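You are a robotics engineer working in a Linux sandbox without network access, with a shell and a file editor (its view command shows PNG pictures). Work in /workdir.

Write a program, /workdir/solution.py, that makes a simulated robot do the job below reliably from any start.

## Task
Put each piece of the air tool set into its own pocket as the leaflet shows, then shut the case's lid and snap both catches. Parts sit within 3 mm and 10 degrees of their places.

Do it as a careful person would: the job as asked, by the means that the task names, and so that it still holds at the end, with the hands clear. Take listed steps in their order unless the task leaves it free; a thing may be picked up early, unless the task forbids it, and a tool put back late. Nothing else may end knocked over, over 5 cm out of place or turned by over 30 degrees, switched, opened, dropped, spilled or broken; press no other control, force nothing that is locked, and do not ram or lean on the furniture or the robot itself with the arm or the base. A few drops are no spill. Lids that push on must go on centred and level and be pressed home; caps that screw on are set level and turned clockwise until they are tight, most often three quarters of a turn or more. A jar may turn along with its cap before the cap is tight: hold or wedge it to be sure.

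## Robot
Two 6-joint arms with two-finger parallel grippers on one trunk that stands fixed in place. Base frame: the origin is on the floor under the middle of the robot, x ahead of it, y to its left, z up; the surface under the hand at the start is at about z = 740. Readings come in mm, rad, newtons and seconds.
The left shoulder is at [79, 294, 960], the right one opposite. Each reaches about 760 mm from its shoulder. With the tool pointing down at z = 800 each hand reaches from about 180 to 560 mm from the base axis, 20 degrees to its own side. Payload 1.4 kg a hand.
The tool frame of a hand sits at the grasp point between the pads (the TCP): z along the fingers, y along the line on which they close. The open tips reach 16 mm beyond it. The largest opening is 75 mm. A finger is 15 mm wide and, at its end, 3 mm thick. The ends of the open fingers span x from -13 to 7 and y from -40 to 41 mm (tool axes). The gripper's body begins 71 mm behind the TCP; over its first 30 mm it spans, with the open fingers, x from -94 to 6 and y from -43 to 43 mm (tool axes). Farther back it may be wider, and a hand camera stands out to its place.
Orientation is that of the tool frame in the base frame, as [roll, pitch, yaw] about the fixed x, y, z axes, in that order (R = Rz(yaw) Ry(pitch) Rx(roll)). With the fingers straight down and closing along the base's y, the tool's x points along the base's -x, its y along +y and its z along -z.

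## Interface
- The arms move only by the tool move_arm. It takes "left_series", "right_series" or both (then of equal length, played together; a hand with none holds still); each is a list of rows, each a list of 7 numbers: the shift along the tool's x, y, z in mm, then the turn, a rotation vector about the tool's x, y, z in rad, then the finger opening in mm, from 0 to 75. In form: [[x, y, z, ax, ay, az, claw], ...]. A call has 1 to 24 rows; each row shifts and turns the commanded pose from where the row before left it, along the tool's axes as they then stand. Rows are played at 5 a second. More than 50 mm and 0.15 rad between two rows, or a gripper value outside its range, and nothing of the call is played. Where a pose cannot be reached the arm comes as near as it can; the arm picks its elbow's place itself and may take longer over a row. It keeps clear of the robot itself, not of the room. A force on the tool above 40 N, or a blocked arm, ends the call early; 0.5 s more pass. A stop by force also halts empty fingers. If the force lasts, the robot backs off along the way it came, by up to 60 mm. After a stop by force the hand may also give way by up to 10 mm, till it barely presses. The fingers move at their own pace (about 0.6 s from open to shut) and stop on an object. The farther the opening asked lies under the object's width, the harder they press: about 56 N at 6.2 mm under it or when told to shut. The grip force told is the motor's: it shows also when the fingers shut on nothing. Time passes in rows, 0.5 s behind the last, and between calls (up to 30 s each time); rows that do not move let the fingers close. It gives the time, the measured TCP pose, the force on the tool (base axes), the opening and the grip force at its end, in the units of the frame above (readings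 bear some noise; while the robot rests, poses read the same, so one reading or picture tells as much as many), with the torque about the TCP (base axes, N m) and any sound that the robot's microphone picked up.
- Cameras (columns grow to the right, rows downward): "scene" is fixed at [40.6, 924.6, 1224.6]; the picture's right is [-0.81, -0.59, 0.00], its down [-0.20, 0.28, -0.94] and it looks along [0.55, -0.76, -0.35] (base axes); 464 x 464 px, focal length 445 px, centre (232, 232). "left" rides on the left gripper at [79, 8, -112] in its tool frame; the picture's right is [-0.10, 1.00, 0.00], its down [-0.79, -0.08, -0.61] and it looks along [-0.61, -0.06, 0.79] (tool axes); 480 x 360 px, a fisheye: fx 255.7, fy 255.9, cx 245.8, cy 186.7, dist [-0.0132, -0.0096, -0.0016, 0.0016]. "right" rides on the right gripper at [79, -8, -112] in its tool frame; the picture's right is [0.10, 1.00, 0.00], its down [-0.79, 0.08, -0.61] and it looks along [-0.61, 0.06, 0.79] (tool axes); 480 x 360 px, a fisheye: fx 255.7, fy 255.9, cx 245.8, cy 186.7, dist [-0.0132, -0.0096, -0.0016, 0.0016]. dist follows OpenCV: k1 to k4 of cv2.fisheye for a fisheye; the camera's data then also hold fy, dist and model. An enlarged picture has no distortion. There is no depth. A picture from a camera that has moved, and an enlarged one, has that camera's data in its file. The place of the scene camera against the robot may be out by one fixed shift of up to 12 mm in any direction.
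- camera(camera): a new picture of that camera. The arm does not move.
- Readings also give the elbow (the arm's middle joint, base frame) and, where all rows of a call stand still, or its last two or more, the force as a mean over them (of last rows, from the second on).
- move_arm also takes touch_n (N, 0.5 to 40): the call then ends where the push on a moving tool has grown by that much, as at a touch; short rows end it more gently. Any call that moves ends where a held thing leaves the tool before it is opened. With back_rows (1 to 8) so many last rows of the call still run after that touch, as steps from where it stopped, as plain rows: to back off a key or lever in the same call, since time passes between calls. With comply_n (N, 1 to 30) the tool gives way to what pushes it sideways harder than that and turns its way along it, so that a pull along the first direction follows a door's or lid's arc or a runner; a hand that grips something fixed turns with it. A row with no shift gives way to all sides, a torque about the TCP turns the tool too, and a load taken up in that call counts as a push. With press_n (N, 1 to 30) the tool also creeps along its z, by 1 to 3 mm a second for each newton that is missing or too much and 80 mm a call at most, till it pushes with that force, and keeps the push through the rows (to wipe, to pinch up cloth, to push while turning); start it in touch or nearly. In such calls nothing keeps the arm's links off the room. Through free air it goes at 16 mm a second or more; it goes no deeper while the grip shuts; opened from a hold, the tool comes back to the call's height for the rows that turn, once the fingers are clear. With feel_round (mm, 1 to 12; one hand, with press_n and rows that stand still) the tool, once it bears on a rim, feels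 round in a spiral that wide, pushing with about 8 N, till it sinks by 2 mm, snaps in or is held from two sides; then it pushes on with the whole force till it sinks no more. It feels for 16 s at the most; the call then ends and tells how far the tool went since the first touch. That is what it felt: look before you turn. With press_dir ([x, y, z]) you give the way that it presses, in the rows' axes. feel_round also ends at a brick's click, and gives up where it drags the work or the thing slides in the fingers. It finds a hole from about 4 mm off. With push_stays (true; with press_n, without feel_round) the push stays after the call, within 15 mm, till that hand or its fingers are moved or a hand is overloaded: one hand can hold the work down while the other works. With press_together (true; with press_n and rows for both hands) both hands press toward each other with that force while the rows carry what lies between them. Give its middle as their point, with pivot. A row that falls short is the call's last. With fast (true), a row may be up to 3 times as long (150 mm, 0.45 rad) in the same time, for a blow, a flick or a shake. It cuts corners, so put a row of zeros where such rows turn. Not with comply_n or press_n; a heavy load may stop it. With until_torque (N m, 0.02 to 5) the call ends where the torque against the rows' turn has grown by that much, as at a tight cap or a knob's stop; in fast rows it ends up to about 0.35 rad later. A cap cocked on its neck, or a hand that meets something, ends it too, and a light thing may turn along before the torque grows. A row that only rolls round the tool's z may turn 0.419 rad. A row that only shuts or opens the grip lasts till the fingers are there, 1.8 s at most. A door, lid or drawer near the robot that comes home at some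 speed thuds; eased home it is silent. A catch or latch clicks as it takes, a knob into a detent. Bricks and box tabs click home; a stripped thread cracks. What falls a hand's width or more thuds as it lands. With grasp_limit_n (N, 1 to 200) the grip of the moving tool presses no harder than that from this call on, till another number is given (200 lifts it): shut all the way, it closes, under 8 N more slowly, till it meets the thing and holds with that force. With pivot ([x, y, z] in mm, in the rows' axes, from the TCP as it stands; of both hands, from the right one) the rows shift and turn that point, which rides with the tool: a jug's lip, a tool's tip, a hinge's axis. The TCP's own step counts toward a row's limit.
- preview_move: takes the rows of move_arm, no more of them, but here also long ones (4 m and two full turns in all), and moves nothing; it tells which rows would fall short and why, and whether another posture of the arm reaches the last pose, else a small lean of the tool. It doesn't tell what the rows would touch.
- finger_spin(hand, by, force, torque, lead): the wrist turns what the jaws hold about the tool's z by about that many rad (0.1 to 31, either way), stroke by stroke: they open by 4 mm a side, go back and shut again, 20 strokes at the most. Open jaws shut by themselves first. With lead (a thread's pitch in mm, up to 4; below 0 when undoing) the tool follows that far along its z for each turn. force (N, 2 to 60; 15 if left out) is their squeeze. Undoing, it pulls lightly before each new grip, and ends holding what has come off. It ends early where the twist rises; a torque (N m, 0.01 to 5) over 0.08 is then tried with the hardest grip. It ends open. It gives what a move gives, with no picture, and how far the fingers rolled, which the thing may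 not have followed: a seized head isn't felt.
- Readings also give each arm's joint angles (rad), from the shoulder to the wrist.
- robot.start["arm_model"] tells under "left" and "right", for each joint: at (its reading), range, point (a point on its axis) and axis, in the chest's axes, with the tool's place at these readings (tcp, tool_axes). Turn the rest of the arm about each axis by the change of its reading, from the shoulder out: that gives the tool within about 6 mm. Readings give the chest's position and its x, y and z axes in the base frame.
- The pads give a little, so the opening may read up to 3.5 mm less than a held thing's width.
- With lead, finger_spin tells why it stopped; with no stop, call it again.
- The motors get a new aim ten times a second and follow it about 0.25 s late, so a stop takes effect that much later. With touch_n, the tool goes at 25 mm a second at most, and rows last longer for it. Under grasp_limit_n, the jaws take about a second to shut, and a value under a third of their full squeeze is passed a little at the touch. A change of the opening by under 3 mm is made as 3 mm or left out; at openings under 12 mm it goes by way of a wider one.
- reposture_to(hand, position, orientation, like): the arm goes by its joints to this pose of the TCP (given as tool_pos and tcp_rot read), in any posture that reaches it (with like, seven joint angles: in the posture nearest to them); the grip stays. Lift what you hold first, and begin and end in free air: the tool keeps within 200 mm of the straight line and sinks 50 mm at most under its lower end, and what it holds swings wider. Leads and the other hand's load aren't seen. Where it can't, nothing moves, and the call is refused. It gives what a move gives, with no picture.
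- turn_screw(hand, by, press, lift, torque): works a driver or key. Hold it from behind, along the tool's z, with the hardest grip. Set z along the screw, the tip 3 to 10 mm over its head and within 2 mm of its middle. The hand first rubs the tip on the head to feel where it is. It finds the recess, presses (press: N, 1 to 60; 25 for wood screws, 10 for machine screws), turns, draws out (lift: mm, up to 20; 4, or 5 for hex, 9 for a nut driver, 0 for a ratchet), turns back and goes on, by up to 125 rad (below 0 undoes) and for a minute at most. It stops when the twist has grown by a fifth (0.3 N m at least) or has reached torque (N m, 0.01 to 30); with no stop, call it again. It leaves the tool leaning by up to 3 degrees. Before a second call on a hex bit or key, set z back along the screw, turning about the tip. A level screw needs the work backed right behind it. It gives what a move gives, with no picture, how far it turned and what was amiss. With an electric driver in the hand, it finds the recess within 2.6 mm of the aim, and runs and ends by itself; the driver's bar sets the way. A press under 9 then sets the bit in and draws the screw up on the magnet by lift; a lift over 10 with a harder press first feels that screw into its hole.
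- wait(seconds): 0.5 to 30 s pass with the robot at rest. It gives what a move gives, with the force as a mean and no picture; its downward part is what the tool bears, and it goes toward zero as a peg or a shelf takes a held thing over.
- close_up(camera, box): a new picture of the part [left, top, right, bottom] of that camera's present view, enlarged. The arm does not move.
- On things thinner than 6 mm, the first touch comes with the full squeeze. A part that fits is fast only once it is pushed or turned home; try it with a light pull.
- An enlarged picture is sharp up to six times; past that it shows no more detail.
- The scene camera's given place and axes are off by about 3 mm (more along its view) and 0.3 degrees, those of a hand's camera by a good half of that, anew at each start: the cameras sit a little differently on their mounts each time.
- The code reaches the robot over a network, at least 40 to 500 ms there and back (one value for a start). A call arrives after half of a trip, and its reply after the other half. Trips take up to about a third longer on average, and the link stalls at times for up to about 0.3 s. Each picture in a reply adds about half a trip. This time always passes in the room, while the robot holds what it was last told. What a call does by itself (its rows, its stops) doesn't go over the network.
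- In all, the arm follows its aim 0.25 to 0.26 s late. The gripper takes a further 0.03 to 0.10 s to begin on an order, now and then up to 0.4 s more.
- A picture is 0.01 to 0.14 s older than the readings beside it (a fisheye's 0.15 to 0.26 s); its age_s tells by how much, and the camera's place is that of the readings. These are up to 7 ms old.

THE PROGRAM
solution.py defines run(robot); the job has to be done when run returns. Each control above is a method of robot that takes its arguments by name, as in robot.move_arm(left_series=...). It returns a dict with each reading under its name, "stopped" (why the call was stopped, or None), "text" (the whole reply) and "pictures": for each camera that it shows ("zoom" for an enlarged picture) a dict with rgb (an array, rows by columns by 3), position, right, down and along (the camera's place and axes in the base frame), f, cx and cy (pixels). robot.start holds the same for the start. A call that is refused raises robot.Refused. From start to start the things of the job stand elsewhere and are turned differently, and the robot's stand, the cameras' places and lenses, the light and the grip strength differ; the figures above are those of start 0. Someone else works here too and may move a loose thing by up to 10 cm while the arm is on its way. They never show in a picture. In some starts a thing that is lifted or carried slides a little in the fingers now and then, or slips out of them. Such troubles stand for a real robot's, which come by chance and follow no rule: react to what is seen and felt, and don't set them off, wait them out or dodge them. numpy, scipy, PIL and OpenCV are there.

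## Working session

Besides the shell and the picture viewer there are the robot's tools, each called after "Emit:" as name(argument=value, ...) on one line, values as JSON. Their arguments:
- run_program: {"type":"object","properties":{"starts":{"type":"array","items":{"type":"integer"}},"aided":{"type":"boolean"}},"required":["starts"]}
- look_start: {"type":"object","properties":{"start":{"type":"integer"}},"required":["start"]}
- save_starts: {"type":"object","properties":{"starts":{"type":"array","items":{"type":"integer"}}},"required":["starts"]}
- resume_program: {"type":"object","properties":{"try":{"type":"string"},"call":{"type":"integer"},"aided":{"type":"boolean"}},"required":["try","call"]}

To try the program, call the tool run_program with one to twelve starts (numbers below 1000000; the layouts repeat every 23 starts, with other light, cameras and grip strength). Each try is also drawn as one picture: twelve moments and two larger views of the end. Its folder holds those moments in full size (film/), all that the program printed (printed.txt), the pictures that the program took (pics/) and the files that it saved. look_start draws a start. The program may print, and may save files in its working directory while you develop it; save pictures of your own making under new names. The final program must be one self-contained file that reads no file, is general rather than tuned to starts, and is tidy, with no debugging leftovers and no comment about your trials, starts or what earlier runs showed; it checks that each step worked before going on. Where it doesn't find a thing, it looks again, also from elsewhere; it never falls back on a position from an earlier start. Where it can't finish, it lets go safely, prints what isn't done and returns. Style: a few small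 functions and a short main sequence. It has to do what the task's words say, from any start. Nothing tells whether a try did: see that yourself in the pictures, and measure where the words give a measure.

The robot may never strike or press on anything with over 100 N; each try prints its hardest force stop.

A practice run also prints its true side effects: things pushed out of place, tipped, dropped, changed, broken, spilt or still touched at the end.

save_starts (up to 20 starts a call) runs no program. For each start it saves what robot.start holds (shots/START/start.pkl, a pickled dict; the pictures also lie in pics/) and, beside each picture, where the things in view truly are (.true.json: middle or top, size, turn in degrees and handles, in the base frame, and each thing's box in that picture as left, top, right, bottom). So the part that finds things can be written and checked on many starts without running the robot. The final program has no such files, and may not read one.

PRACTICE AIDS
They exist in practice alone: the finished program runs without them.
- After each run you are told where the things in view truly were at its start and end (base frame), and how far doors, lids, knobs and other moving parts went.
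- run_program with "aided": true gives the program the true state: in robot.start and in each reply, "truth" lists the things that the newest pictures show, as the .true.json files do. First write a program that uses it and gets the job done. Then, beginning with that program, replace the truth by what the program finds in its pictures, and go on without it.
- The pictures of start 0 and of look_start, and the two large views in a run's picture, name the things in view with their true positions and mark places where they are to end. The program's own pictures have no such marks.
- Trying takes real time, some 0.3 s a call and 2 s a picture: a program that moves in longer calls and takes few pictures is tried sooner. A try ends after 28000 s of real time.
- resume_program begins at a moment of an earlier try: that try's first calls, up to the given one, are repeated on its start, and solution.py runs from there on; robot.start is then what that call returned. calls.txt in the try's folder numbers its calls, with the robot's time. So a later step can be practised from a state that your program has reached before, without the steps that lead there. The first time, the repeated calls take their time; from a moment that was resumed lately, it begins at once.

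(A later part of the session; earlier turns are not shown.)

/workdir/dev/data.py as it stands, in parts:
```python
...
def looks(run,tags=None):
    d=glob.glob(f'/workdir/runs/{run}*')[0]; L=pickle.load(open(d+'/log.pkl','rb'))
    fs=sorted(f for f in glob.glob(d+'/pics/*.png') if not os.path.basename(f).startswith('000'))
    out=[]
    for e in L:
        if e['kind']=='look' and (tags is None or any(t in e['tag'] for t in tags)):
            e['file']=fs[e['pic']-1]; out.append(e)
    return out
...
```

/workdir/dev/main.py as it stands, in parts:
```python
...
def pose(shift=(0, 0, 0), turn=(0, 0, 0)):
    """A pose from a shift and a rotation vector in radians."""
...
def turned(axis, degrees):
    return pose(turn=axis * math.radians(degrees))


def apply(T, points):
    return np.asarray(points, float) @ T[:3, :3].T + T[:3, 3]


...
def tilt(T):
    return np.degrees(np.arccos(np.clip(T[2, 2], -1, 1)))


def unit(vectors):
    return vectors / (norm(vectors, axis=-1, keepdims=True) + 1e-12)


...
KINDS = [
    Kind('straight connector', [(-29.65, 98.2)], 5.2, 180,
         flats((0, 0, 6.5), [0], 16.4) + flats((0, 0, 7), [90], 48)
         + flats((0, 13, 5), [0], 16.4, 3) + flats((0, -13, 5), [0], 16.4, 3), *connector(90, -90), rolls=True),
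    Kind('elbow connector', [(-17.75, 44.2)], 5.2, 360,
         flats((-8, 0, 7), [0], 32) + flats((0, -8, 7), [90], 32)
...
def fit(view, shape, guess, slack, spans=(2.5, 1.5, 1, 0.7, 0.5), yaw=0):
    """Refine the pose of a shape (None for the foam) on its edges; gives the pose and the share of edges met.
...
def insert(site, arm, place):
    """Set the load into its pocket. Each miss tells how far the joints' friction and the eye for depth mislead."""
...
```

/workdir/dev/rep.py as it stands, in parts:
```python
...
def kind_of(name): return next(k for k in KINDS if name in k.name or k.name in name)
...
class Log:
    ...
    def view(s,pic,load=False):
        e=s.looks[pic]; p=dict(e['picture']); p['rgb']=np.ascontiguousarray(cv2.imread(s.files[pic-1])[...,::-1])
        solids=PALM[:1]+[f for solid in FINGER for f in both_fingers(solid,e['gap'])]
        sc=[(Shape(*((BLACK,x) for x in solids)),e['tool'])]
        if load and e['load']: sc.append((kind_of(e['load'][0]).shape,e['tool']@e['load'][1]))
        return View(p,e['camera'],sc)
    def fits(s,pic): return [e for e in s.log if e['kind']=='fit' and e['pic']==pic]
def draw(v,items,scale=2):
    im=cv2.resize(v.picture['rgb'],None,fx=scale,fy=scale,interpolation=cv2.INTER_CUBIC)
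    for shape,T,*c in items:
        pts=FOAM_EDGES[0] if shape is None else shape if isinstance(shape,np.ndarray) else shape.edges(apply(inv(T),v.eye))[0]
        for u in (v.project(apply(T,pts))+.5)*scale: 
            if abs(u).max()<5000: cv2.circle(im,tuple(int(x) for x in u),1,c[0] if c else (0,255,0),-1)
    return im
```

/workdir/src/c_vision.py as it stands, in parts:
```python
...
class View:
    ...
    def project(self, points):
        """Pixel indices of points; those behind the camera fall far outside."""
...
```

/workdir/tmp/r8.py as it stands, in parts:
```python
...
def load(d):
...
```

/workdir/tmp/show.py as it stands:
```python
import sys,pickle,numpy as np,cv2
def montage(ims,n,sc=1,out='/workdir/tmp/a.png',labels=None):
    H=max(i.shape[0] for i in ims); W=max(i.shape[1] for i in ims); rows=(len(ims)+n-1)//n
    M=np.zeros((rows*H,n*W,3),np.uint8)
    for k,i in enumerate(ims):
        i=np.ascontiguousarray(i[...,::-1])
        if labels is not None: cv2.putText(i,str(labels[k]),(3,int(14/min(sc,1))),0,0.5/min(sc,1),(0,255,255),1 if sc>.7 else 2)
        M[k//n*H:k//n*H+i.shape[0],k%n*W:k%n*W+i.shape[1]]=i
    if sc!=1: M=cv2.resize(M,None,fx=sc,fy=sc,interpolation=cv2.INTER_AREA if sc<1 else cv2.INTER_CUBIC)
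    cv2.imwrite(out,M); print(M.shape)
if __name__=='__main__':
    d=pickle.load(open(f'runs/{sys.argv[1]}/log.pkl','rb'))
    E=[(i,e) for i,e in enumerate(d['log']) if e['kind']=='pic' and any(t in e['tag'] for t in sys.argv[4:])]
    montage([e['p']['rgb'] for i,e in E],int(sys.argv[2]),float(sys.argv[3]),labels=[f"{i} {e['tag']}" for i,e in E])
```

View /workdir/tmp/a.png

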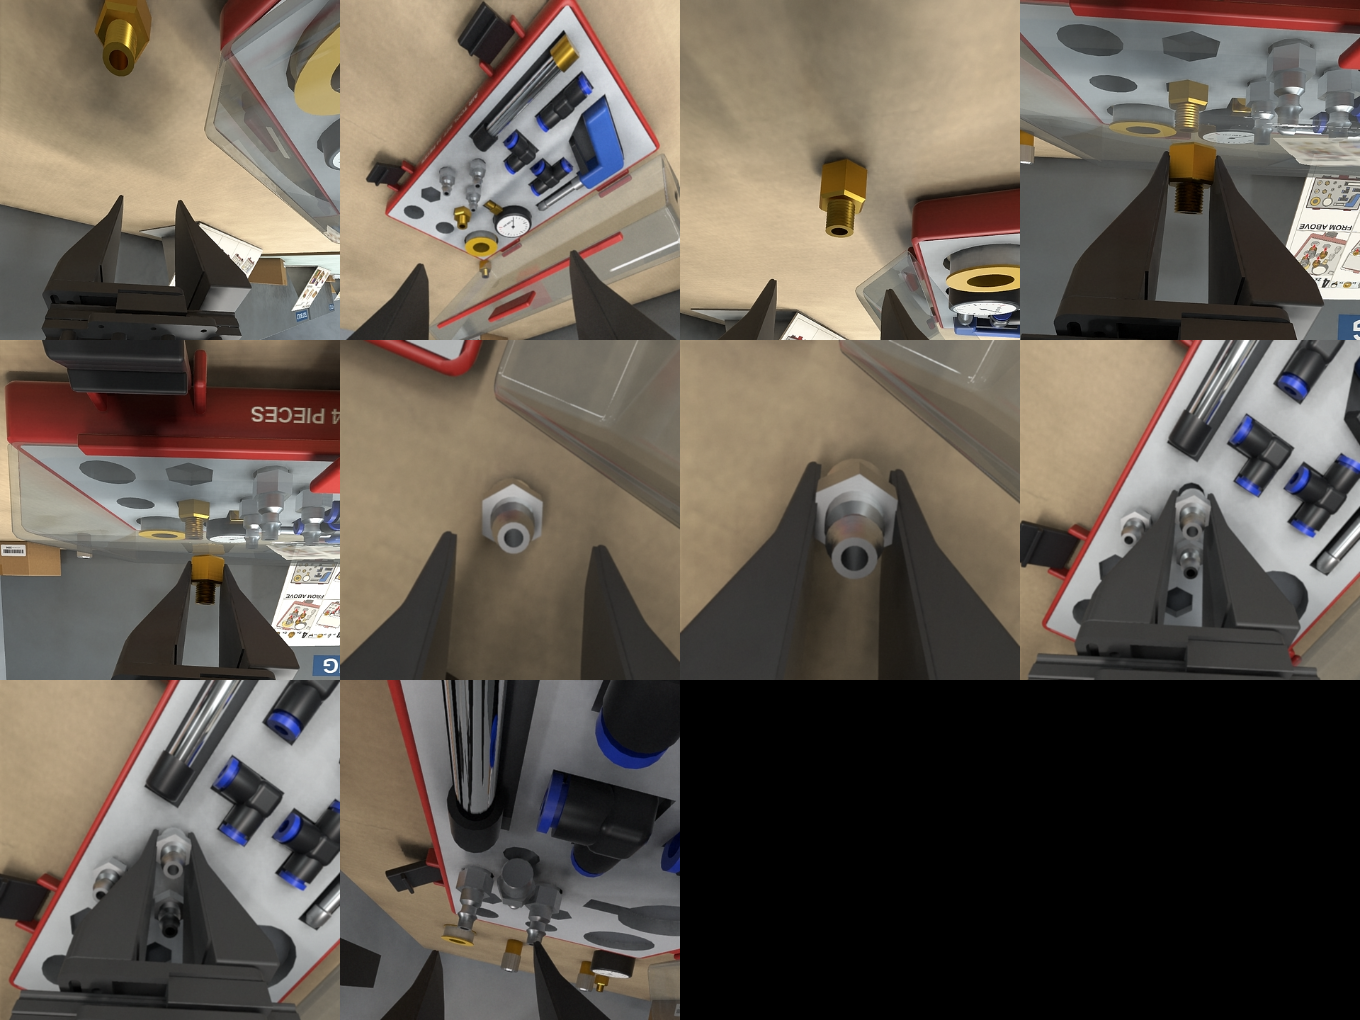

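```bash
cd /workdir && export OMP_NUM_THREADS=1 OPENBLAS_NUM_THREADS=1; cat > tmp/s5.py <<'E'
import sys; sys.path.insert(0,'/workdir/dev')
from rep import *
L=Log('055_start29')
for f in L.fits(104)+L.fits(105): print(f['pic'],f['name'],f['caller'],round(f['met'],2),f['guess'][:3,3],f['T'][:3,3])
for p in (104,105,106,107): e=L.looks[p]; print(p,e['tool'][:3,3],[ (t['name'],t['centre']) for t in e['truth'] if 'nipple' in t['name']])
L=Log('055_start44')
for e in L.log:
    if 364<=e.get('n',0)<=387:
        tr=e['truth'] if e['kind']=='look' else e['r'].get('truth') if e['kind']=='move' else None
        if e['kind']=='move':
            s='left' if 'left_series' in e['kw'] else 'right'; r=e['r']; print(e['n'],s,len(e['kw'][s+'_series']),r[s+'_tool_pos'],r[s+'_finger_gap'],r.get('heard'),[ {k:v for k,v in t.items() if k in('centre','angle','at','value')} for t in tr or [] if 'lid' in t['name']])
        if e['kind']=='look': print(e['n'],'look',e['pic'],[t for t in tr or [] if 'lid' in t['name']])
E
./py tmp/s5.py | cut -c1-420
```

```text
104 steel nipple <genexpr> 0.7 [ 512.8 -125.8  740. ] [ 514.2 -128.6  727.3]
104 steel nipple <genexpr> 0.69 [ 511.6 -124.   739.5] [ 514.2 -128.6  727.3]
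105 steel nipple regrip_fits 0.44 [ 513.4 -128.9  742. ] [ 513.8 -131.6  737.1]
105 steel nipple regrip_fits 0.53 [ 514.4 -131.7  742.4] [ 516.2 -134.   742.3]
105 steel nipple regrip_fits 0.75 [ 512.4 -126.   742.2] [ 513.  -127.   746.8]
105 steel nipple regrip_fits 0.39 [ 515.3 -134.4  743.4] [ 517.6 -138.9  739.8]
105 steel nipple regrip_fits 0.31 [ 511.4 -123.3  742.9] [ 514.4 -128.5  737.4]
105 steel nipple regrip_fits 0.57 [ 514.1 -128.5  742. ] [ 516.8 -133.1  738.2]
105 steel nipple regrip_fits 0.58 [ 512.6 -129.1  742. ] [ 512.4 -130.5  741.6]
105 steel nipple regrip_fits 0.39 [ 514.8 -128.   742.1] [ 518.  -130.5  741.5]
105 steel nipple regrip_fits 0.41 [ 511.7 -129.1  742.1] [ 511.  -130.5  741.2]
105 steel nipple regrip_fits 0.75 [ 515.  -133.4  740.8] [ 514.2 -130.9  746. ]
104 [ 514.9 -127.5  813.2] [('steel nipple', [341.0, 17.0, 774.0]), ('steel nipple', [379.0, 17.0, 774.0]), ('steel nipple', [515.0, -120.0, 760.0])]
105 [ 513.3 -128.4  768.4] [('steel nipple', [341.0, 17.0, 774.0]), ('steel nipple', [379.0, 17.0, 774.0]), ('steel nipple', [515.0, -120.0, 776.0])]
106 [360.1  41.9 798.8] [('steel nipple', [341.0, 17.0, 774.0]), ('steel nipple', [379.0, 17.0, 774.0]), ('steel nipple', [360.0, 48.0, 803.0])]
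107 [360.   43.9 780.2] [('steel nipple', [341.0, 17.0, 774.0]), ('steel nipple', [379.0, 17.0, 774.0]), ('steel nipple', [361.0, 50.0, 784.0])]
364 left 3 [668.4, -91.9, 932.2] 49.8 None [{'centre': [649.0, -98.0, 844.0]}]
365 left 24 [423.1, -93.4, 859.0] 49.8 None [{'centre': [524.0, -100.0, 831.0]}]
366 left 5 [405.3, -93.6, 821.7] 49.8 None []
367 right 23 [663.1, -207.5, 814.8] 42.6 None []
368 look 139 []
369 look 140 []
370 right 23 [196.2, -508.1, 997.5] 42.6 None []
371 left 24 [628.8, -92.2, 945.5] 49.8 None [{'centre': [631.0, -98.0, 854.0]}]
372 left 10 [663.7, -92.0, 935.9] 49.8 None [{'centre': [646.0, -98.0, 845.0]}]
373 left 3 [664.8, -90.4, 932.5] 74.9 None [{'centre': [649.0, -98.0, 843.0]}]
374 left 7 [632.6, -93.9, 940.6] 74.9 None [{'centre': [636.0, -98.0, 851.0]}]
375 left 14 [404.7, -16.8, 956.8] 74.9 None [{'centre': [561.0, -99.0, 855.0]}]
376 look 141 [{'name': 'clear case lid', 'centre': [561.0, -99.0, 855.0], 'handles': [[493.0, -100.0, 924.0]], 'moves': 'turns', 'axis': [-0.01, 1.0, 0.0], 'pivot': [594.0, -99.0, 764.0], 'now': 53.4, 'shut_open': [0.0, 108.0]}]
377 left 22 [202.2, 491.5, 998.3] 74.9 None []
378 right 22 [614.4, -282.0, 813.4] 48.4 None [{'centre': [561.0, -99.0, 855.0]}]
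379 look 142 [{'name': 'clear case lid', 'centre': [561.0, -99.0, 855.0], 'handles': [[493.0, -100.0, 924.0]], 'moves': 'turns', 'axis': [-0.01, 1.0, 0.0], 'pivot': [594.0, -99.0, 764.0], 'now': 53.4, 'shut_open': [0.0, 108.0]}]
380 right 4 [613.1, -280.3, 802.2] 34.4 None [{'centre': [561.0, -99.0, 855.0]}]
381 look 143 [{'name': 'clear case lid', 'centre': [561.0, -99.0, 855.0], 'handles': [[493.0, -100.0, 924.0]], 'moves': 'turns', 'axis': [-0.01, 1.0, 0.0], 'pivot': [594.0, -99.0, 764.0], 'now': 53.4, 'shut_open': [0.0, 108.0]}]
382 right 22 [613.0, -277.7, 761.9] 34.4 None [{'centre': [561.0, -99.0, 855.0]}]
383 right 3 [612.2, -277.6, 759.1] 19.9 None [{'centre': [561.0, -99.0, 855.0]}]
384 right 7 [607.4, -276.8, 768.0] 19.9 None [{'centre': [561.0, -99.0, 855.0]}]
385 look 144 [{'name': 'clear case lid', 'centre': [561.0, -99.0, 855.0], 'handles': [[493.0, -100.0, 924.0]], 'moves': 'turns', 'axis': [-0.01, 1.0, 0.0], 'pivot': [594.0, -99.0, 764.0], 'now': 53.4, 'shut_open': [0.0, 108.0]}]
386 right 19 [453.6, -164.5, 817.1] 19.9 thud [{'centre': [500.0, -99.0, 792.0]}]
387 look 145 [{'name': 'clear case lid', 'centre': [500.0, -99.0, 792.0], 'handles': [[404.0, -100.0, 779.0]], 'moves': 'turns', 'axis': [-0.01, 1.0, 0.0], 'pivot': [593.0, -98.0, 764.0], 'now': -0.0, 'shut_open': [0.0, 108.0]}]
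```

```bash
cd /workdir && export OMP_NUM_THREADS=1 OPENBLAS_NUM_THREADS=1; cat > tmp/s6.py <<'E'
import sys; sys.path.insert(0,'/workdir/dev')
from rep import *
L=Log(sys.argv[1]); a,b=map(int,sys.argv[2:4])
for e in L.log:
    if a<=e.get('n',0)<=b:
        tr=e['truth'] if e['kind']=='look' else e['r'].get('truth') if e['kind']=='move' else None
        lid=[t['now'] for t in tr or [] if 'lid' in t['name']]
        if e['kind']=='move':
            s='left' if 'left_series' in e['kw'] else 'right'; r=e['r']; print(e['n'],s,len(e['kw'][s+'_series']),r[s+'_tool_pos'],np.degrees(r[s+'_tcp_rot']).round(),r[s+'_force'],r[s+'_finger_gap'],r.get('heard'),lid,(r['stopped'] or '')[:40])
        if e['kind']=='look': print(e['n'],'look',e['pic'],e['tag'],lid)
E
./py tmp/s6.py 055_start44 346 376; grep -n "Setback" runs/055_start70/notes.txt | cut -c1-60; grep -n "TAB_AND_RIM\|^LID\|^TAB\|^HINGE\|^TRAY\|^FULL\|^CATCH\|^FINGER\|^PINCH" -A1 src/b_models.py | head -50
```

```text
346 look 134 relocate_case []
347 left 14 [634.4, -95.8, 948.3] [-174.   76. -175.] [-3.2, 4.0, -0.9] 74.6 None [108.0] 
348 look 135 sight_tab [108.0]
349 left 14 [667.7, -90.9, 940.1] [-174.   76. -175.] [1.4, -1.7, 1.3] 74.6 None [108.0] 
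350 left 8 [667.2, -90.2, 932.3] [-172.   77. -173.] [-7.8, 6.7, -0.4] 74.6 None [108.0] 
351 left 3 [666.6, -91.7, 932.5] [-173.   77. -175.] [2.0, -1.0, 0.6] 50.0 None [107.9] 
352 left 24 [541.5, -93.7, 934.7] [-178.   67. -179.] [-4.7, 6.1, -0.7] 24.5 None [82.3] stopped in row 12 (left hand): the held 
353 left 3 [541.3, -94.1, 935.0] [-178.   67. -179.] [-2.1, 1.0, -1.0] 75.0 None [82.3] 
354 left 7 [508.7, -95.7, 943.1] [-179.   67. -180.] [3.9, -4.6, -0.7] 75.0 None [82.3] 
355 left 13 [405.1, -18.7, 959.1] [-176.   23.  142.] [1.4, -1.7, -0.6] 75.0 None [82.3] 
356 look 136 relocate_case [82.3]
357 left 4 [405.3, -18.6, 959.6] [-176.   23.  142.] [2.0, -2.4, 0.0] 75.0 None [82.3] 
358 look 137 relocate_case [82.3]
359 left 14 [632.1, -94.5, 949.0] [-175.   76. -177.] [-4.9, 5.5, 0.6] 75.0 None [108.0] 
360 look 138 sight_tab [108.0]
361 left 15 [665.4, -90.3, 938.2] [-174.   76. -175.] [-4.7, 3.4, -0.4] 75.0 None [108.0] 
362 left 8 [666.3, -90.1, 937.2] [-173.   76. -173.] [-1.7, 0.7, 0.9] 75.0 None [108.0] 
363 left 8 [666.7, -89.8, 932.3] [-173.   76. -174.] [-0.9, 0.4, 1.3] 75.0 None [108.0] 
364 left 3 [668.4, -91.9, 932.2] [-172.   77. -173.] [0.4, -1.0, 1.0] 49.8 None [107.8] 
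365 left 24 [423.1, -93.4, 859.0] [-179.   58. -179.] [-1.5, 0.4, 4.2] 49.8 None [27.1] 
366 left 5 [405.3, -93.6, 821.7] [-180.   55. -180.] [-1.4, 0.9, 1.9] 49.8 None [] 
367 right 23 [663.1, -207.5, 814.8] [ 177.   38. -148.] [-8.1, -1.4, -0.3] 42.6 None [] 
368 look 139 look_at_table []
369 look 140 look_at_table []
370 right 23 [196.2, -508.1, 997.5] [178.  12. 126.] [2.8, -2.7, 1.2] 42.6 None [] 
371 left 24 [628.8, -92.2, 945.5] [-177.   74. -178.] [-6.5, 5.0, 0.4] 49.8 None [95.3] 
372 left 10 [663.7, -92.0, 935.9] [-176.   76. -176.] [1.1, -2.4, 1.8] 49.8 None [105.9] 
373 left 3 [664.8, -90.4, 932.5] [-176.   76. -177.] [-0.3, -1.5, 0.1] 74.9 None [108.0] 
374 left 7 [632.6, -93.9, 940.6] [-175.   76. -176.] [7.5, -7.0, -0.4] 74.9 None [98.7] 
375 left 14 [404.7, -16.8, 956.8] [-177.   23.  142.] [3.8, -3.9, 0.9] 74.9 None [53.4] 
376 look 141 relocate_case [53.4]
127:[333] >> Setback: an arm was stopped: stopped in row 17 
99:FINGER = [np.vstack([block(xs, (0, thick), [z]) for xs, thick, z in levels]) for levels in (
100-    (((-6.5, 4.7), 2.2, 16), ((-18.5, 5.3), 4, 4), ((-33, 5.5), 7, -12)),
--
103:PINCH = np.array([-2.5, 0, 11])     # the spot between the fingertips that a part is held by
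104-PALM = [block((-96, 6), (-43, 43), (-92, -71)), block((-96, -76), (-15, 15), (-110, -90)),
--
108:FINGER_SKIN = np.vstack([skin(solid, step) for solid, step in zip(FINGER, (4, 8, 12))])
109-PALM_SKIN = np.vstack([skin(solid, 14) for solid in PALM])
--
119:HINGE = pose((90.3, 0, 0))
120:LID_OPEN = 108.0
121:FULL_DRAW = 80.0    # how far the case may be slid toward the robot for a while, to get at what lies behind it
122:TAB, TAB_WIDTH = np.array([-191, 0, 15]), 50      # where the lid's tab is pinched, in the lid's frame
123:CATCHES = [pose((-95.3, y, -15)) for y in (85, -85)]
124-FOAM_OUTLINES = [np.array(outline, float) for outline in (
--
138:TRAY = Shape((BLACK, block((-88, 98), (-144, 144), (-FOAM_HEIGHT, 1))),
139-             *((BLACK, apply(catch, block((-33, 6), (-21, 21), (-9, 24)))) for catch in CATCHES))
140:LID = Shape((GREY, block((-177, 0), (-142, 142), (0, 36))))
141:TAB_AND_RIM = Shape((GREY, block((-193.4, -175.1), (-25, 25), (12.6, 16.9))),
142-                    (GREY, block((-179.9, -174.6), (-50, 50), (0.1, 4.3))))
```

```bash
cd /workdir && export OMP_NUM_THREADS=1 OPENBLAS_NUM_THREADS=1; cat > tmp/s7.py <<'E'
import sys; sys.path.insert(0,'/workdir/dev')
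from rep import *
import glob,collections
rows=[]
for d in sorted(glob.glob('/workdir/runs/05[135]_*')):
    try: L=Log(d.split('/')[-1])
    except Exception as e: continue
    log=L.log
    for i,e in enumerate(log):
        if e['kind']=='look' and e['tag']=='see_load':
            prev=[x for x in log[:i] if x['kind']=='look'][-1]
            if prev['tag']!='look_at_table' or e['n']-prev['n']>9: continue
            fs=L.fits(prev['pic'])
            if len(fs)!=2 or abs(fs[0]['guess'][2,3]-740)>2: continue
            f=max(fs,key=lambda f:f['met']); k=kind_of(f['name'])
            gs=L.fits(e['pic']); g=max(gs,key=lambda f:f['met']); nom=e['tool']@e['load'][1]
            t0=[t for t in prev['truth'] if kind_of_t(t)==k] if 0 else None
            mid=apply(nom,k.shape.middle)
            tr=[t for t in e['truth'] or [] if k.name.split()[-1] in t['name'] and norm(np.array(t['centre'])-mid)<30]
            if not tr: continue
            rows.append((d[-11:],prev['pic'],k.name,f['met'],f['T'][2,3]-740,g['met'],apply(g['T'],k.shape.middle)[2]-mid[2],tr[0]['centre'][2]-mid[2],tilt(prev['camera']@turned(X,180))))
pickle.dump(rows,open('tmp/s7.pkl','wb'))
for k in KINDS:
    a=np.array([r[3:] for r in rows if r[2]==k.name])
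    print(f'{k.name:20}',len(a),'met',a[:,0].mean().round(2),'dz',a[:,1].mean().round(1),a[:,1].std().round(1),np.percentile(a[:,1],[0,100]),'seen-nom',a[:,3].mean().round(1),a[:,3].std().round(1),'corr',np.corrcoef(a[:,1],a[:,3])[0,1].round(2),'slope',np.polyfit(a[:,1],a[:,3],1)[0].round(2))
for r in rows:
    if abs(r[4])>4.5: print(r[:3],np.array(r[3:]).round(2).tolist())
E
./py tmp/s7.py
```

```text
straight connector   38 met 0.96 dz -1.0 1.2 [-4.1  2.1] seen-nom -0.9 0.5 corr 0.18 slope 0.07
elbow connector      37 met 0.97 dz -1.1 1.0 [-4.2  0.4] seen-nom -0.6 0.5 corr -0.15 slope -0.07
tee connector        39 met 0.96 dz -1.2 1.5 [-4.4  2.1] seen-nom -0.8 0.7 corr -0.16 slope -0.08
tire chuck           44 met 0.94 dz -2.0 1.0 [-4.5  0.5] seen-nom -0.9 0.7 corr -0.38 slope -0.26
blow gun             55 met 0.82 dz -0.4 1.6 [-5.6  2.5] seen-nom -1.8 1.3 corr -0.1 slope -0.08
steel nipple         116 met 0.82 dz -1.8 2.0 [-12.7   1.4] seen-nom -1.3 1.1 corr -0.46 slope -0.24
tape roll            35 met 0.98 dz -1.9 1.5 [-6.   0.5] seen-nom -0.4 0.6 corr -0.0 slope -0.0
dial gauge           46 met 0.9 dz -2.8 1.6 [-7.4 -0.1] seen-nom -0.2 1.1 corr 0.24 slope 0.16
hex reducer          78 met 0.98 dz -1.3 2.2 [-7.7  2.3] seen-nom -1.5 1.0 corr -0.01 slope -0.0
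quick coupler        66 met 0.85 dz -1.9 2.0 [-7.5  1.4] seen-nom -0.8 2.4 corr 0.12 slope 0.14
('051_start46', 73, 'blow gun') [0.79, -5.62, 0.88, -0.91, 3.99, 65.26]
('051_start50', 110, 'steel nipple') [0.73, -6.16, 0.76, -0.59, 5.15, 98.14]
('051_start52', 170, 'dial gauge') [0.86, -4.91, 0.85, -0.53, 4.47, 65.63]
('051_start52', 178, 'hex reducer') [1.0, -4.96, 1.0, -3.2, 2.61, 52.44]
('051_start52', 187, 'hex reducer') [0.75, -7.67, 0.9, -0.82, 5.46, 95.17]
('051_start52', 206, 'quick coupler') [0.93, -4.58, 0.98, -0.83, 3.29, 52.85]
('051_start61', 119, 'dial gauge') [0.74, -4.79, 0.84, -0.45, 3.51, 81.84]
('051_start61', 147, 'quick coupler') [0.95, -5.13, 0.84, -1.37, 2.38, 81.59]
('051_start64', 148, 'hex reducer') [1.0, -5.16, 0.78, -5.42, -0.75, 81.57]
('051_start67', 111, 'steel nipple') [0.88, -6.01, 0.86, -0.85, 4.44, 74.52]
('051_start67', 157, 'hex reducer') [0.98, -4.97, 0.98, -0.18, 4.21, 75.12]
('051_start67', 168, 'quick coupler') [0.96, -7.24, 0.98, 0.44, 6.27, 91.96]
('053_start74', 116, 'dial gauge') [0.89, -4.81, 0.92, -0.18, 4.25, 74.64]
('053_start75', 126, 'hex reducer') [0.99, -5.13, 1.0, -1.11, 4.87, 52.86]
('053_start75', 133, 'hex reducer') [0.97, -6.26, 0.9, -0.22, 6.09, 90.85]
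('053_start84', 129, 'dial gauge') [0.89, -4.53, 0.76, -4.03, 4.42, 88.06]
('053_start84', 162, 'quick coupler') [0.94, -4.93, 0.8, -1.06, 5.81, 81.61]
('053_start86', 110, 'tape roll') [0.96, -6.04, 0.95, -0.78, 5.05, 65.72]
('053_start86', 127, 'dial gauge') [0.93, -5.15, 0.92, -0.29, 5.15, 37.29]
('053_start87', 148, 'steel nipple') [0.91, -5.58, 0.93, -0.62, 4.73, 74.16]
('053_start88', 115, 'dial gauge') [0.99, -5.29, 0.97, -1.56, 3.04, 92.57]
('053_start90', 150, 'steel nipple') [0.85, -6.05, 0.88, -0.44, 5.12, 73.99]
('053_start90', 199, 'hex reducer') [1.0, -4.79, 1.0, -1.18, 3.8, 74.63]
('053_start90', 234, 'quick coupler') [0.95, -7.51, 0.98, -0.56, 6.39, 92.17]
('055_start27', 105, 'steel nipple') [0.77, -5.7, 0.87, -0.19, 5.62, 98.1]
('055_start29', 104, 'steel nipple') [0.7, -12.69, 0.75, 3.9, 13.47, 23.69]
('055_start31', 115, 'steel nipple') [0.88, -5.5, 0.84, 0.65, 5.57, 81.09]
('055_start38', 132, 'quick coupler') [0.94, -5.38, 0.85, -1.47, 5.62, 82.49]
('055_start42', 116, 'dial gauge') [0.98, -5.04, 0.8, -1.54, 3.46, 92.44]
('055_start44', 143, 'hex reducer') [1.0, -6.14, 0.8, 0.88, 6.13, 81.69]
('055_start44', 184, 'quick coupler') [0.97, -6.67, 0.98, -2.59, 2.92, 93.28]
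('055_start63', 114, 'tape roll') [0.98, -5.2, 0.95, -0.14, 5.37, 65.71]
('055_start70', 98, 'steel nipple') [0.87, -5.49, 0.95, -1.22, 4.98, 65.78]
('055_start70', 116, 'dial gauge') [0.96, -7.41, 0.93, -1.38, 5.49, 95.5]
('055_start70', 123, 'dial gauge') [0.88, -4.6, 0.86, 0.43, 5.45, 65.47]
('055_start70', 141, 'hex reducer') [0.99, -4.88, 0.98, -1.57, 5.05, 52.89]
('055_start70', 153, 'quick coupler') [0.97, -5.58, 0.95, -2.15, 4.63, 82.49]
('055_start70', 160, 'quick coupler') [0.91, -6.52, 0.99, -0.87, 6.28, 66.32]
('055_start87', 357, 'steel nipple') [0.92, -5.88, 0.83, -0.85, 3.65, 81.74]
```

```bash
cd /workdir && export OMP_NUM_THREADS=1 OPENBLAS_NUM_THREADS=1; cat > tmp/s8.py <<'E'
import sys; sys.path.insert(0,'/workdir/dev')
from rep import *
L=Log('055_start29'); k=kind_of('nipple'); ims=[]
def crop(v,items,c,h=110):
    im=draw(v,items,3); u=(v.project(c)*3).astype(int); return cv2.resize(im[max(u[1]-h*2,0):u[1]+h*2,max(u[0]-h*2,0):u[0]+h*2],(480,480))
v=L.view(104); f=L.fits(104)[0]; T=f['T']; print(v.size)
ray=unit(apply(T,k.shape.middle)-v.eye); T2=pose(ray*(739-T[2,3])/ray[2])@T
c=apply(T,k.shape.middle)
for dz in (743,741,739,737,735,731,727):
    G=pose(ray*(dz-T[2,3])/ray[2])@T; s,m=fit(v,k.shape,G,(2,2,0.05,.3,.3,3),(1.2,.8,.5)); print(dz,round(m,2))
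ims+=[crop(v,[],c),crop(v,[(k.shape,T)],c),crop(v,[(k.shape,T2)],c)]
v=L.view(105); T=L.fits(105)[2]['T']; c=apply(T,k.shape.middle); ray=unit(c-v.eye); T2=pose(ray*5/ray[2])@T
for dz in (9,7,5,3,0,-3):
    G=pose(ray*dz/ray[2])@T; s,m=fit(v,k.shape,G,(2,2,0.05,2,2,3),(1.2,.8,.5)); print(dz,round(m,2))
ims+=[crop(v,[],c,150),crop(v,[(k.shape,T)],c,150),crop(v,[(k.shape,T2)],c,150)]
montage(ims,3)
E
./py tmp/s8.py
```

```text
[480 480]
743 0.75
741 0.6
739 0.6
737 0.58
735 0.82
731 0.75
727 0.73
9 0.76
7 0.82
5 0.84
3 0.83
0 0.73
-3 0.67
(960, 1440, 3)
```

View /workdir/tmp/a.png

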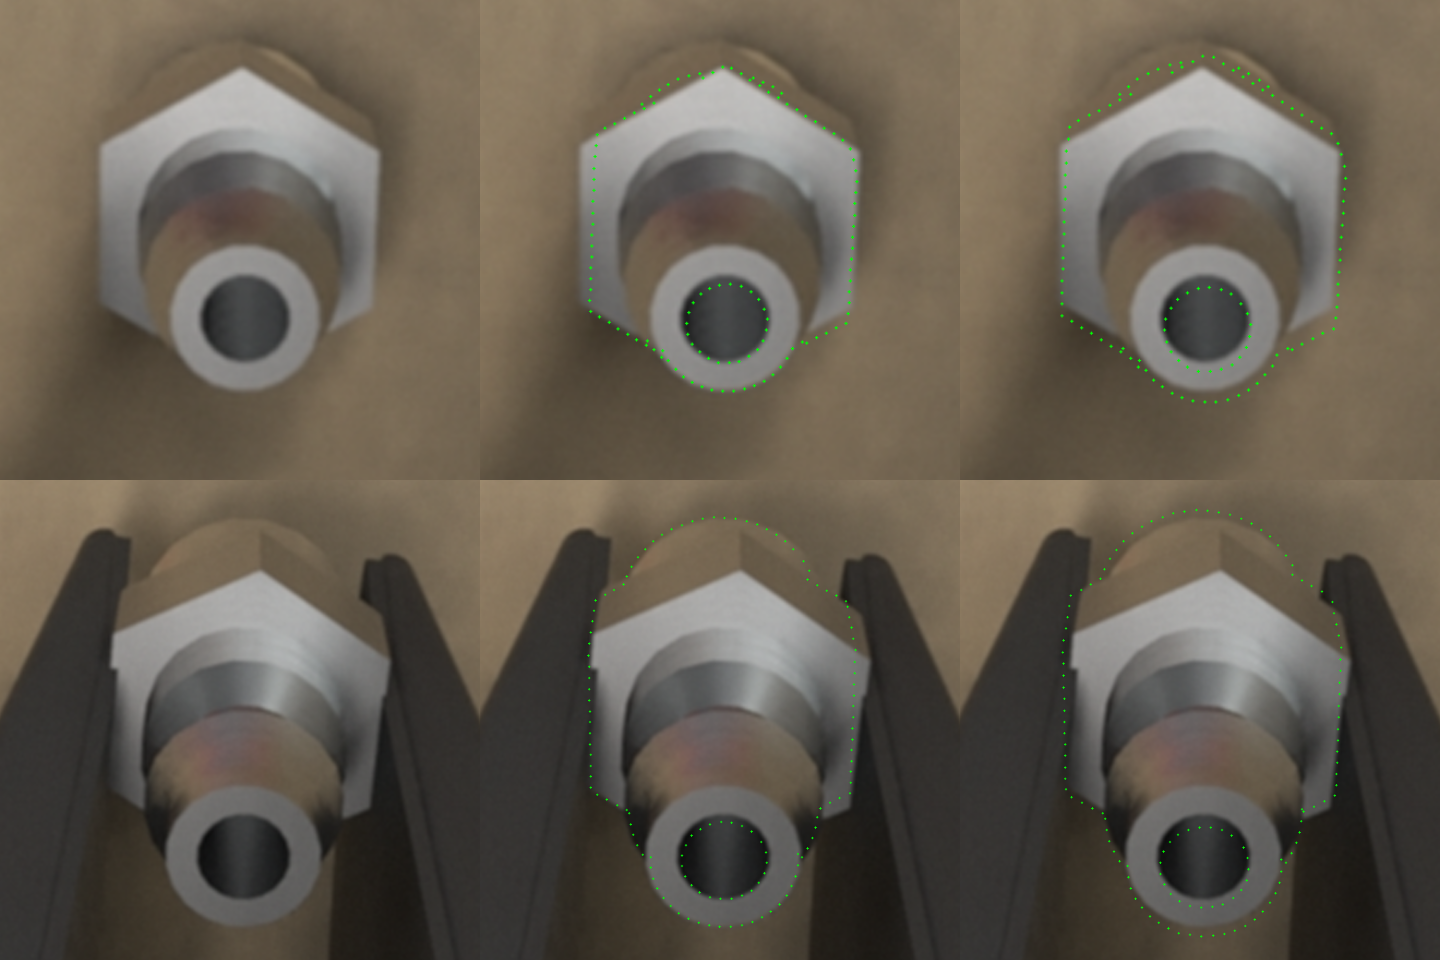

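```bash
cd /workdir && sed -n 1,98p src/b_models.py
```

```text
# ---------------------------------------------------------------- shapes of the gripper, the case and the parts

BLACK, BLUE, BRASS, GREY, HOLE, CHROME = range(6)     # chrome mirrors the table and has no outline to go by


def circle(radius, centre=(0, 0), sides=32, first=0, last=360):
    angles = np.radians(np.linspace(first, last, sides, endpoint=last - first < 360))
    return centre + radius * np.c_[np.cos(angles), np.sin(angles)]


def prism(outline, low, high):
    return np.array([(x, y, z) for x, y in outline for z in (low, high)])


def block(xs, ys, zs):
    return np.array(list(itertools.product(xs, ys, zs)), float)


def post(radius, low, high, top_radius=None, sides=32):
    """An upright cylinder or cone."""
    ends = (radius, low), (top_radius or radius, high)
    return np.array([(x, y, z) for r, z in ends for x, y in circle(r, sides=sides)])


def rod(radius, start, end, height, yaw=0):
    """A lying cylinder that runs outward along the yaw."""
    return apply(raised(turned(Z, yaw), height) @ turned(Y, 90), post(radius, start, end, sides=24))


def rounded(solid, radius):
    """A solid grown by a ball."""
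    points = (solid[:, None] + radius * unit(block(*[(-1, 0, 1)] * 3))).reshape(-1, 3)
    return points[ConvexHull(points).vertices]


def skin(solid, step):
    """Points spread over the surface of a convex solid."""
    points = []
    for corners in solid[ConvexHull(solid).simplices]:
        n = int(norm(corners - np.roll(corners, 1, 0), axis=1).max() / step) + 1
        points += [np.array([i, j, n - i - j]) @ corners / n for i in range(n + 1) for j in range(n + 1 - i)]
    points = np.array(points)
    return np.vstack([solid, points[np.unique(np.round(points / step), axis=0, return_index=True)[1]]])


class Shape:
    """A thing made of coloured convex solids."""

    def __init__(self, *pieces):
        self.colours = np.array([colour for colour, _ in pieces])
        self.solids = [solid for _, solid in pieces]
        self.points = np.vstack(self.solids)
        self.low, self.high = self.points.min(0), self.points.max(0)
        self.middle, self.radius = (self.low + self.high) / 2, norm(self.high - self.low) / 2
        planes = [np.unique(ConvexHull(solid).equations.round(4), axis=0) for solid in self.solids]
        self.planes = np.vstack(planes)
        self.firsts = np.cumsum([0] + [len(p) for p in planes[:-1]])

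    def apart(self, points):
        """Roughly how far the nearest of the points lies outside."""
        return np.maximum.reduceat(points @ self.planes[:, :3].T + self.planes[:, 3], self.firsts, axis=1).min()

    def cast(self, eye, targets):
        """The first solid on each ray (-1 for none) and its depth, which is 1 at the target."""
        along = (targets - eye) @ self.planes[:, :3].T + 1e-9
        cut = -(self.planes[:, :3] @ eye + self.planes[:, 3]) / along
        enter = np.maximum.reduceat(np.where(along < 0, cut, 0), self.firsts, axis=1)
        leave = np.minimum.reduceat(np.where(along > 0, cut, np.inf), self.firsts, axis=1)
        depth = np.where(enter < leave, enter, np.inf)
        return np.where(np.isfinite(depth.min(1)), depth.argmin(1), -1), depth.min(1)

    def edges(self, eye):
        """Points, tangents and outward normals of the outlines and colour borders that show from the eye."""
        sight = unit(self.middle - eye)
        across = np.linalg.svd(sight[None])[2][1:].T
        step = self.radius / 35
        points, tangents, normals, owners = [], [], [], []
        for index, solid in enumerate(self.solids):
            flat = (solid - eye) @ across / ((solid - eye) @ sight)[:, None] * norm(self.middle - eye)
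            loop = cv2.convexHull(flat.astype(np.float32), returnPoints=False).ravel()
            loop = np.r_[loop, loop[0]]
            run = np.r_[0, np.cumsum(norm(np.diff(flat[loop], axis=0), axis=1))]
            at = np.interp(np.arange(step / 2, run[-1], step), run, np.arange(len(loop)))
            a, b = solid[loop[at.astype(int)]], solid[loop[at.astype(int) + 1]]
            normal = unit(np.cross(b - a, a - eye))
            points.append(a + (b - a) * (at % 1)[:, None])
            tangents.append(unit(b - a))
            normals.append(normal * np.sign(np.sum(normal * (a - solid.mean(0)), 1))[:, None])
            owners.append(np.full(len(at), index))
        points, tangents, normals, owners = map(np.concatenate, (points, tangents, normals, owners))
        inside, outside = (self.cast(eye, points + normals * side)[0] for side in (-0.25, 0.5))
        shows = (inside == owners) & ((outside < 0) | (self.colours[outside] != self.colours[owners]))
        shows &= self.colours[owners] != CHROME
        return points[shows], tangents[shows], normals[shows]


# The gripper, in the tool frame. The finger is the one on the +y side, with the jaws shut.
```

```bash
cd /workdir && export OMP_NUM_THREADS=1 OPENBLAS_NUM_THREADS=1; nproc; cat > tmp/s9.py <<'E'
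"""collect insert hover pictures with the true place of the load"""
import sys; sys.path.insert(0,'/workdir/dev')
from rep import *
import glob,collections
rows=[]
for d in sorted(glob.glob('/workdir/runs/05[135]_*')):
    try: L=Log(d.split('/')[-1])
    except Exception as e: continue
    case=None; fresh=None; tries=0
    for e in L.log:
        if e['kind']!='look': continue
        c=[t for t in e['truth'] or [] if 'air tool case' in t['name']]
        if e['tag']=='see_load':
            fs=L.fits(e['pic']); cs=[f for f in fs if f['name']=='case']
            if fs and fs[0]['caller']=='regrip_fits': fresh=e['pic']; tries=0
            if not cs or not c or cs[-1]['met']<0.6: continue
            k=kind_of(e['load'][0]); nxt=[x for x in L.log if x['kind']=='look' and x['n']>e['n']]
            if not nxt or not nxt[0]['load']: continue
            grip=nxt[0]['load'][1]; C=cs[-1]['T']; mid=apply(inv(C)@e['tool']@grip,k.shape.middle)
            TC=pose((*c[0]['centre'][:2],764))@turned(Z,c[0]['yaw']+90)
            tr=[t for t in e['truth'] if k.name.split()[-1] in t['name'] and norm(apply(inv(TC),t['centre'])-mid)<15]
            if not tr: continue
            tm=apply(inv(TC),tr[0]['centre']); ray=unit(mid-apply(inv(C),e['camera'][:3,3]))
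            rows.append(dict(run=d.split('/')[-1],pic=e['pic'],fresh=fresh,tries=tries,kind=k.name,mid=mid,true=tm,ray=ray,C=C,grip=grip,yaw=tr[0]['yaw']-c[0]['yaw'],tilt=tr[0]['tilt'])); tries+=1
pickle.dump(rows,open('tmp/s9.pkl','wb'))
for k in KINDS:
    R=[r for r in rows if r['kind']==k.name and r['tries']==0]
    if not R: continue
    err=np.array([r['true']-r['mid'] for r in R]); off=np.median(err,0); al=np.array([(e-off)@r['ray'] for e,r in zip(err,R)])
    print(f'{k.name:20}',len(R),'off',off,'sd',err.std(0),'along sd',al.std().round(2),np.sort(al)[[0,1,-2,-1]])
E
./py tmp/s9.py
```

```text
1
straight connector   37 off [3.  0.1 0.5] sd [0.6 0.3 0.6] along sd 0.55 [-0.9 -0.9  0.9  1.6]
elbow connector      36 off [ 3.3 -0.2 -0.1] sd [0.8 0.4 0.6] along sd 0.84 [-1.5 -1.3  1.8  2. ]
tee connector        36 off [ 3.4 -0.3  0.1] sd [0.5 0.3 0.4] along sd 0.41 [-1.1 -0.9  0.6  0.7]
tire chuck           39 off [ 2.8 -0.4  1.2] sd [0.5 1.1 0.7] along sd 1.05 [-3.3 -2.9  1.1  1.3]
blow gun             38 off [ 4.5 -0.8 -1.4] sd [1.1 0.6 1. ] along sd 1.48 [-2.5 -2.3  2.3  6.6]
steel nipple         106 off [ 2.  -0.8  0.7] sd [0.7 1.1 1. ] along sd 1.16 [-5.3 -2.7  2.3  2.8]
tape roll            34 off [ 2.9 -0.1  0.5] sd [0.5 0.3 0.4] along sd 0.41 [-1.2 -0.8  0.5  0.9]
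dial gauge           34 off [3.4 0.2 0.3] sd [0.7 0.7 0.5] along sd 0.89 [-1.8 -1.4  1.6  1.8]
hex reducer          68 off [ 2.2 -0.5  0.3] sd [0.6 0.6 0.4] along sd 0.68 [-1.6 -1.5  1.4  1.7]
quick coupler        66 off [ 2.5 -0.3  0. ] sd [0.9 0.6 0.8] along sd 1.13 [-3.1 -2.4  2.7  4. ]
```

```bash
cd /workdir && export OMP_NUM_THREADS=1 OPENBLAS_NUM_THREADS=1; cat > tmp/s10.py <<'E'
import sys; sys.path.insert(0,'/workdir/dev')
from rep import *
rows=[r for r in pickle.load(open('tmp/s9.pkl','rb')) if r['kind']=='blow gun' and r['tries']==0]
k=kind_of('gun'); ims=[]
for r in rows:
    al=(r['true']-r['mid']-(2.6,-.2,0.2))@r['ray']; print(r['run'],r['fresh'],round(al,1),round(np.degrees(np.arcsin(-r['ray'][2]))),end=' | ')
for r in rows[3::7][:6]:
    L=Log(r['run']); v=L.view(r['fresh']); e=L.looks[r['fresh']]; T=e['tool']@r['grip']
    im=draw(v,[(k.shape,T)],2); ims.append(cv2.resize(im[:800,80:880],(660,660)))
montage(ims,3)
E
./py tmp/s10.py
```

```text
051_start46 74 0.1 27 | 051_start47 76 2.2 38 | 051_start50 79 2.5 38 | 051_start52 73 1.0 38 | 051_start52 106 9.1 37 | 051_start53 75 1.9 37 | 051_start54 69 3.2 38 | 051_start59 111 2.9 26 | 051_start61 68 3.0 38 | 051_start64 78 2.9 38 | 051_start65 70 0.5 20 | 051_start66 66 2.7 37 | 051_start67 104 2.6 27 | 053_start70 76 3.0 37 | 053_start71 72 2.4 38 | 053_start72 72 2.2 37 | 053_start74 76 2.6 39 | 053_start75 74 1.9 38 | 053_start76 76 -0.0 39 | 053_start84 76 1.5 40 | 053_start85 83 2.7 38 | 053_start86 72 3.4 37 | 053_start87 104 3.1 35 | 053_start88 75 2.5 20 | 053_start90 86 2.4 27 | 055_start27 80 3.2 38 | 055_start29 73 1.5 38 | 055_start31 69 4.7 27 | 055_start31 102 1.2 38 | 055_start36 140 2.4 27 | 055_start38 68 2.0 39 | 055_start42 71 1.0 19 | 055_start43 73 1.5 40 | 055_start44 87 1.5 28 |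 055_start62 155 1.8 38 | 055_start63 74 2.9 39 | 055_start70 75 2.3 37 | 055_start87 80 4.6 36 | (1320, 1980, 3)
```

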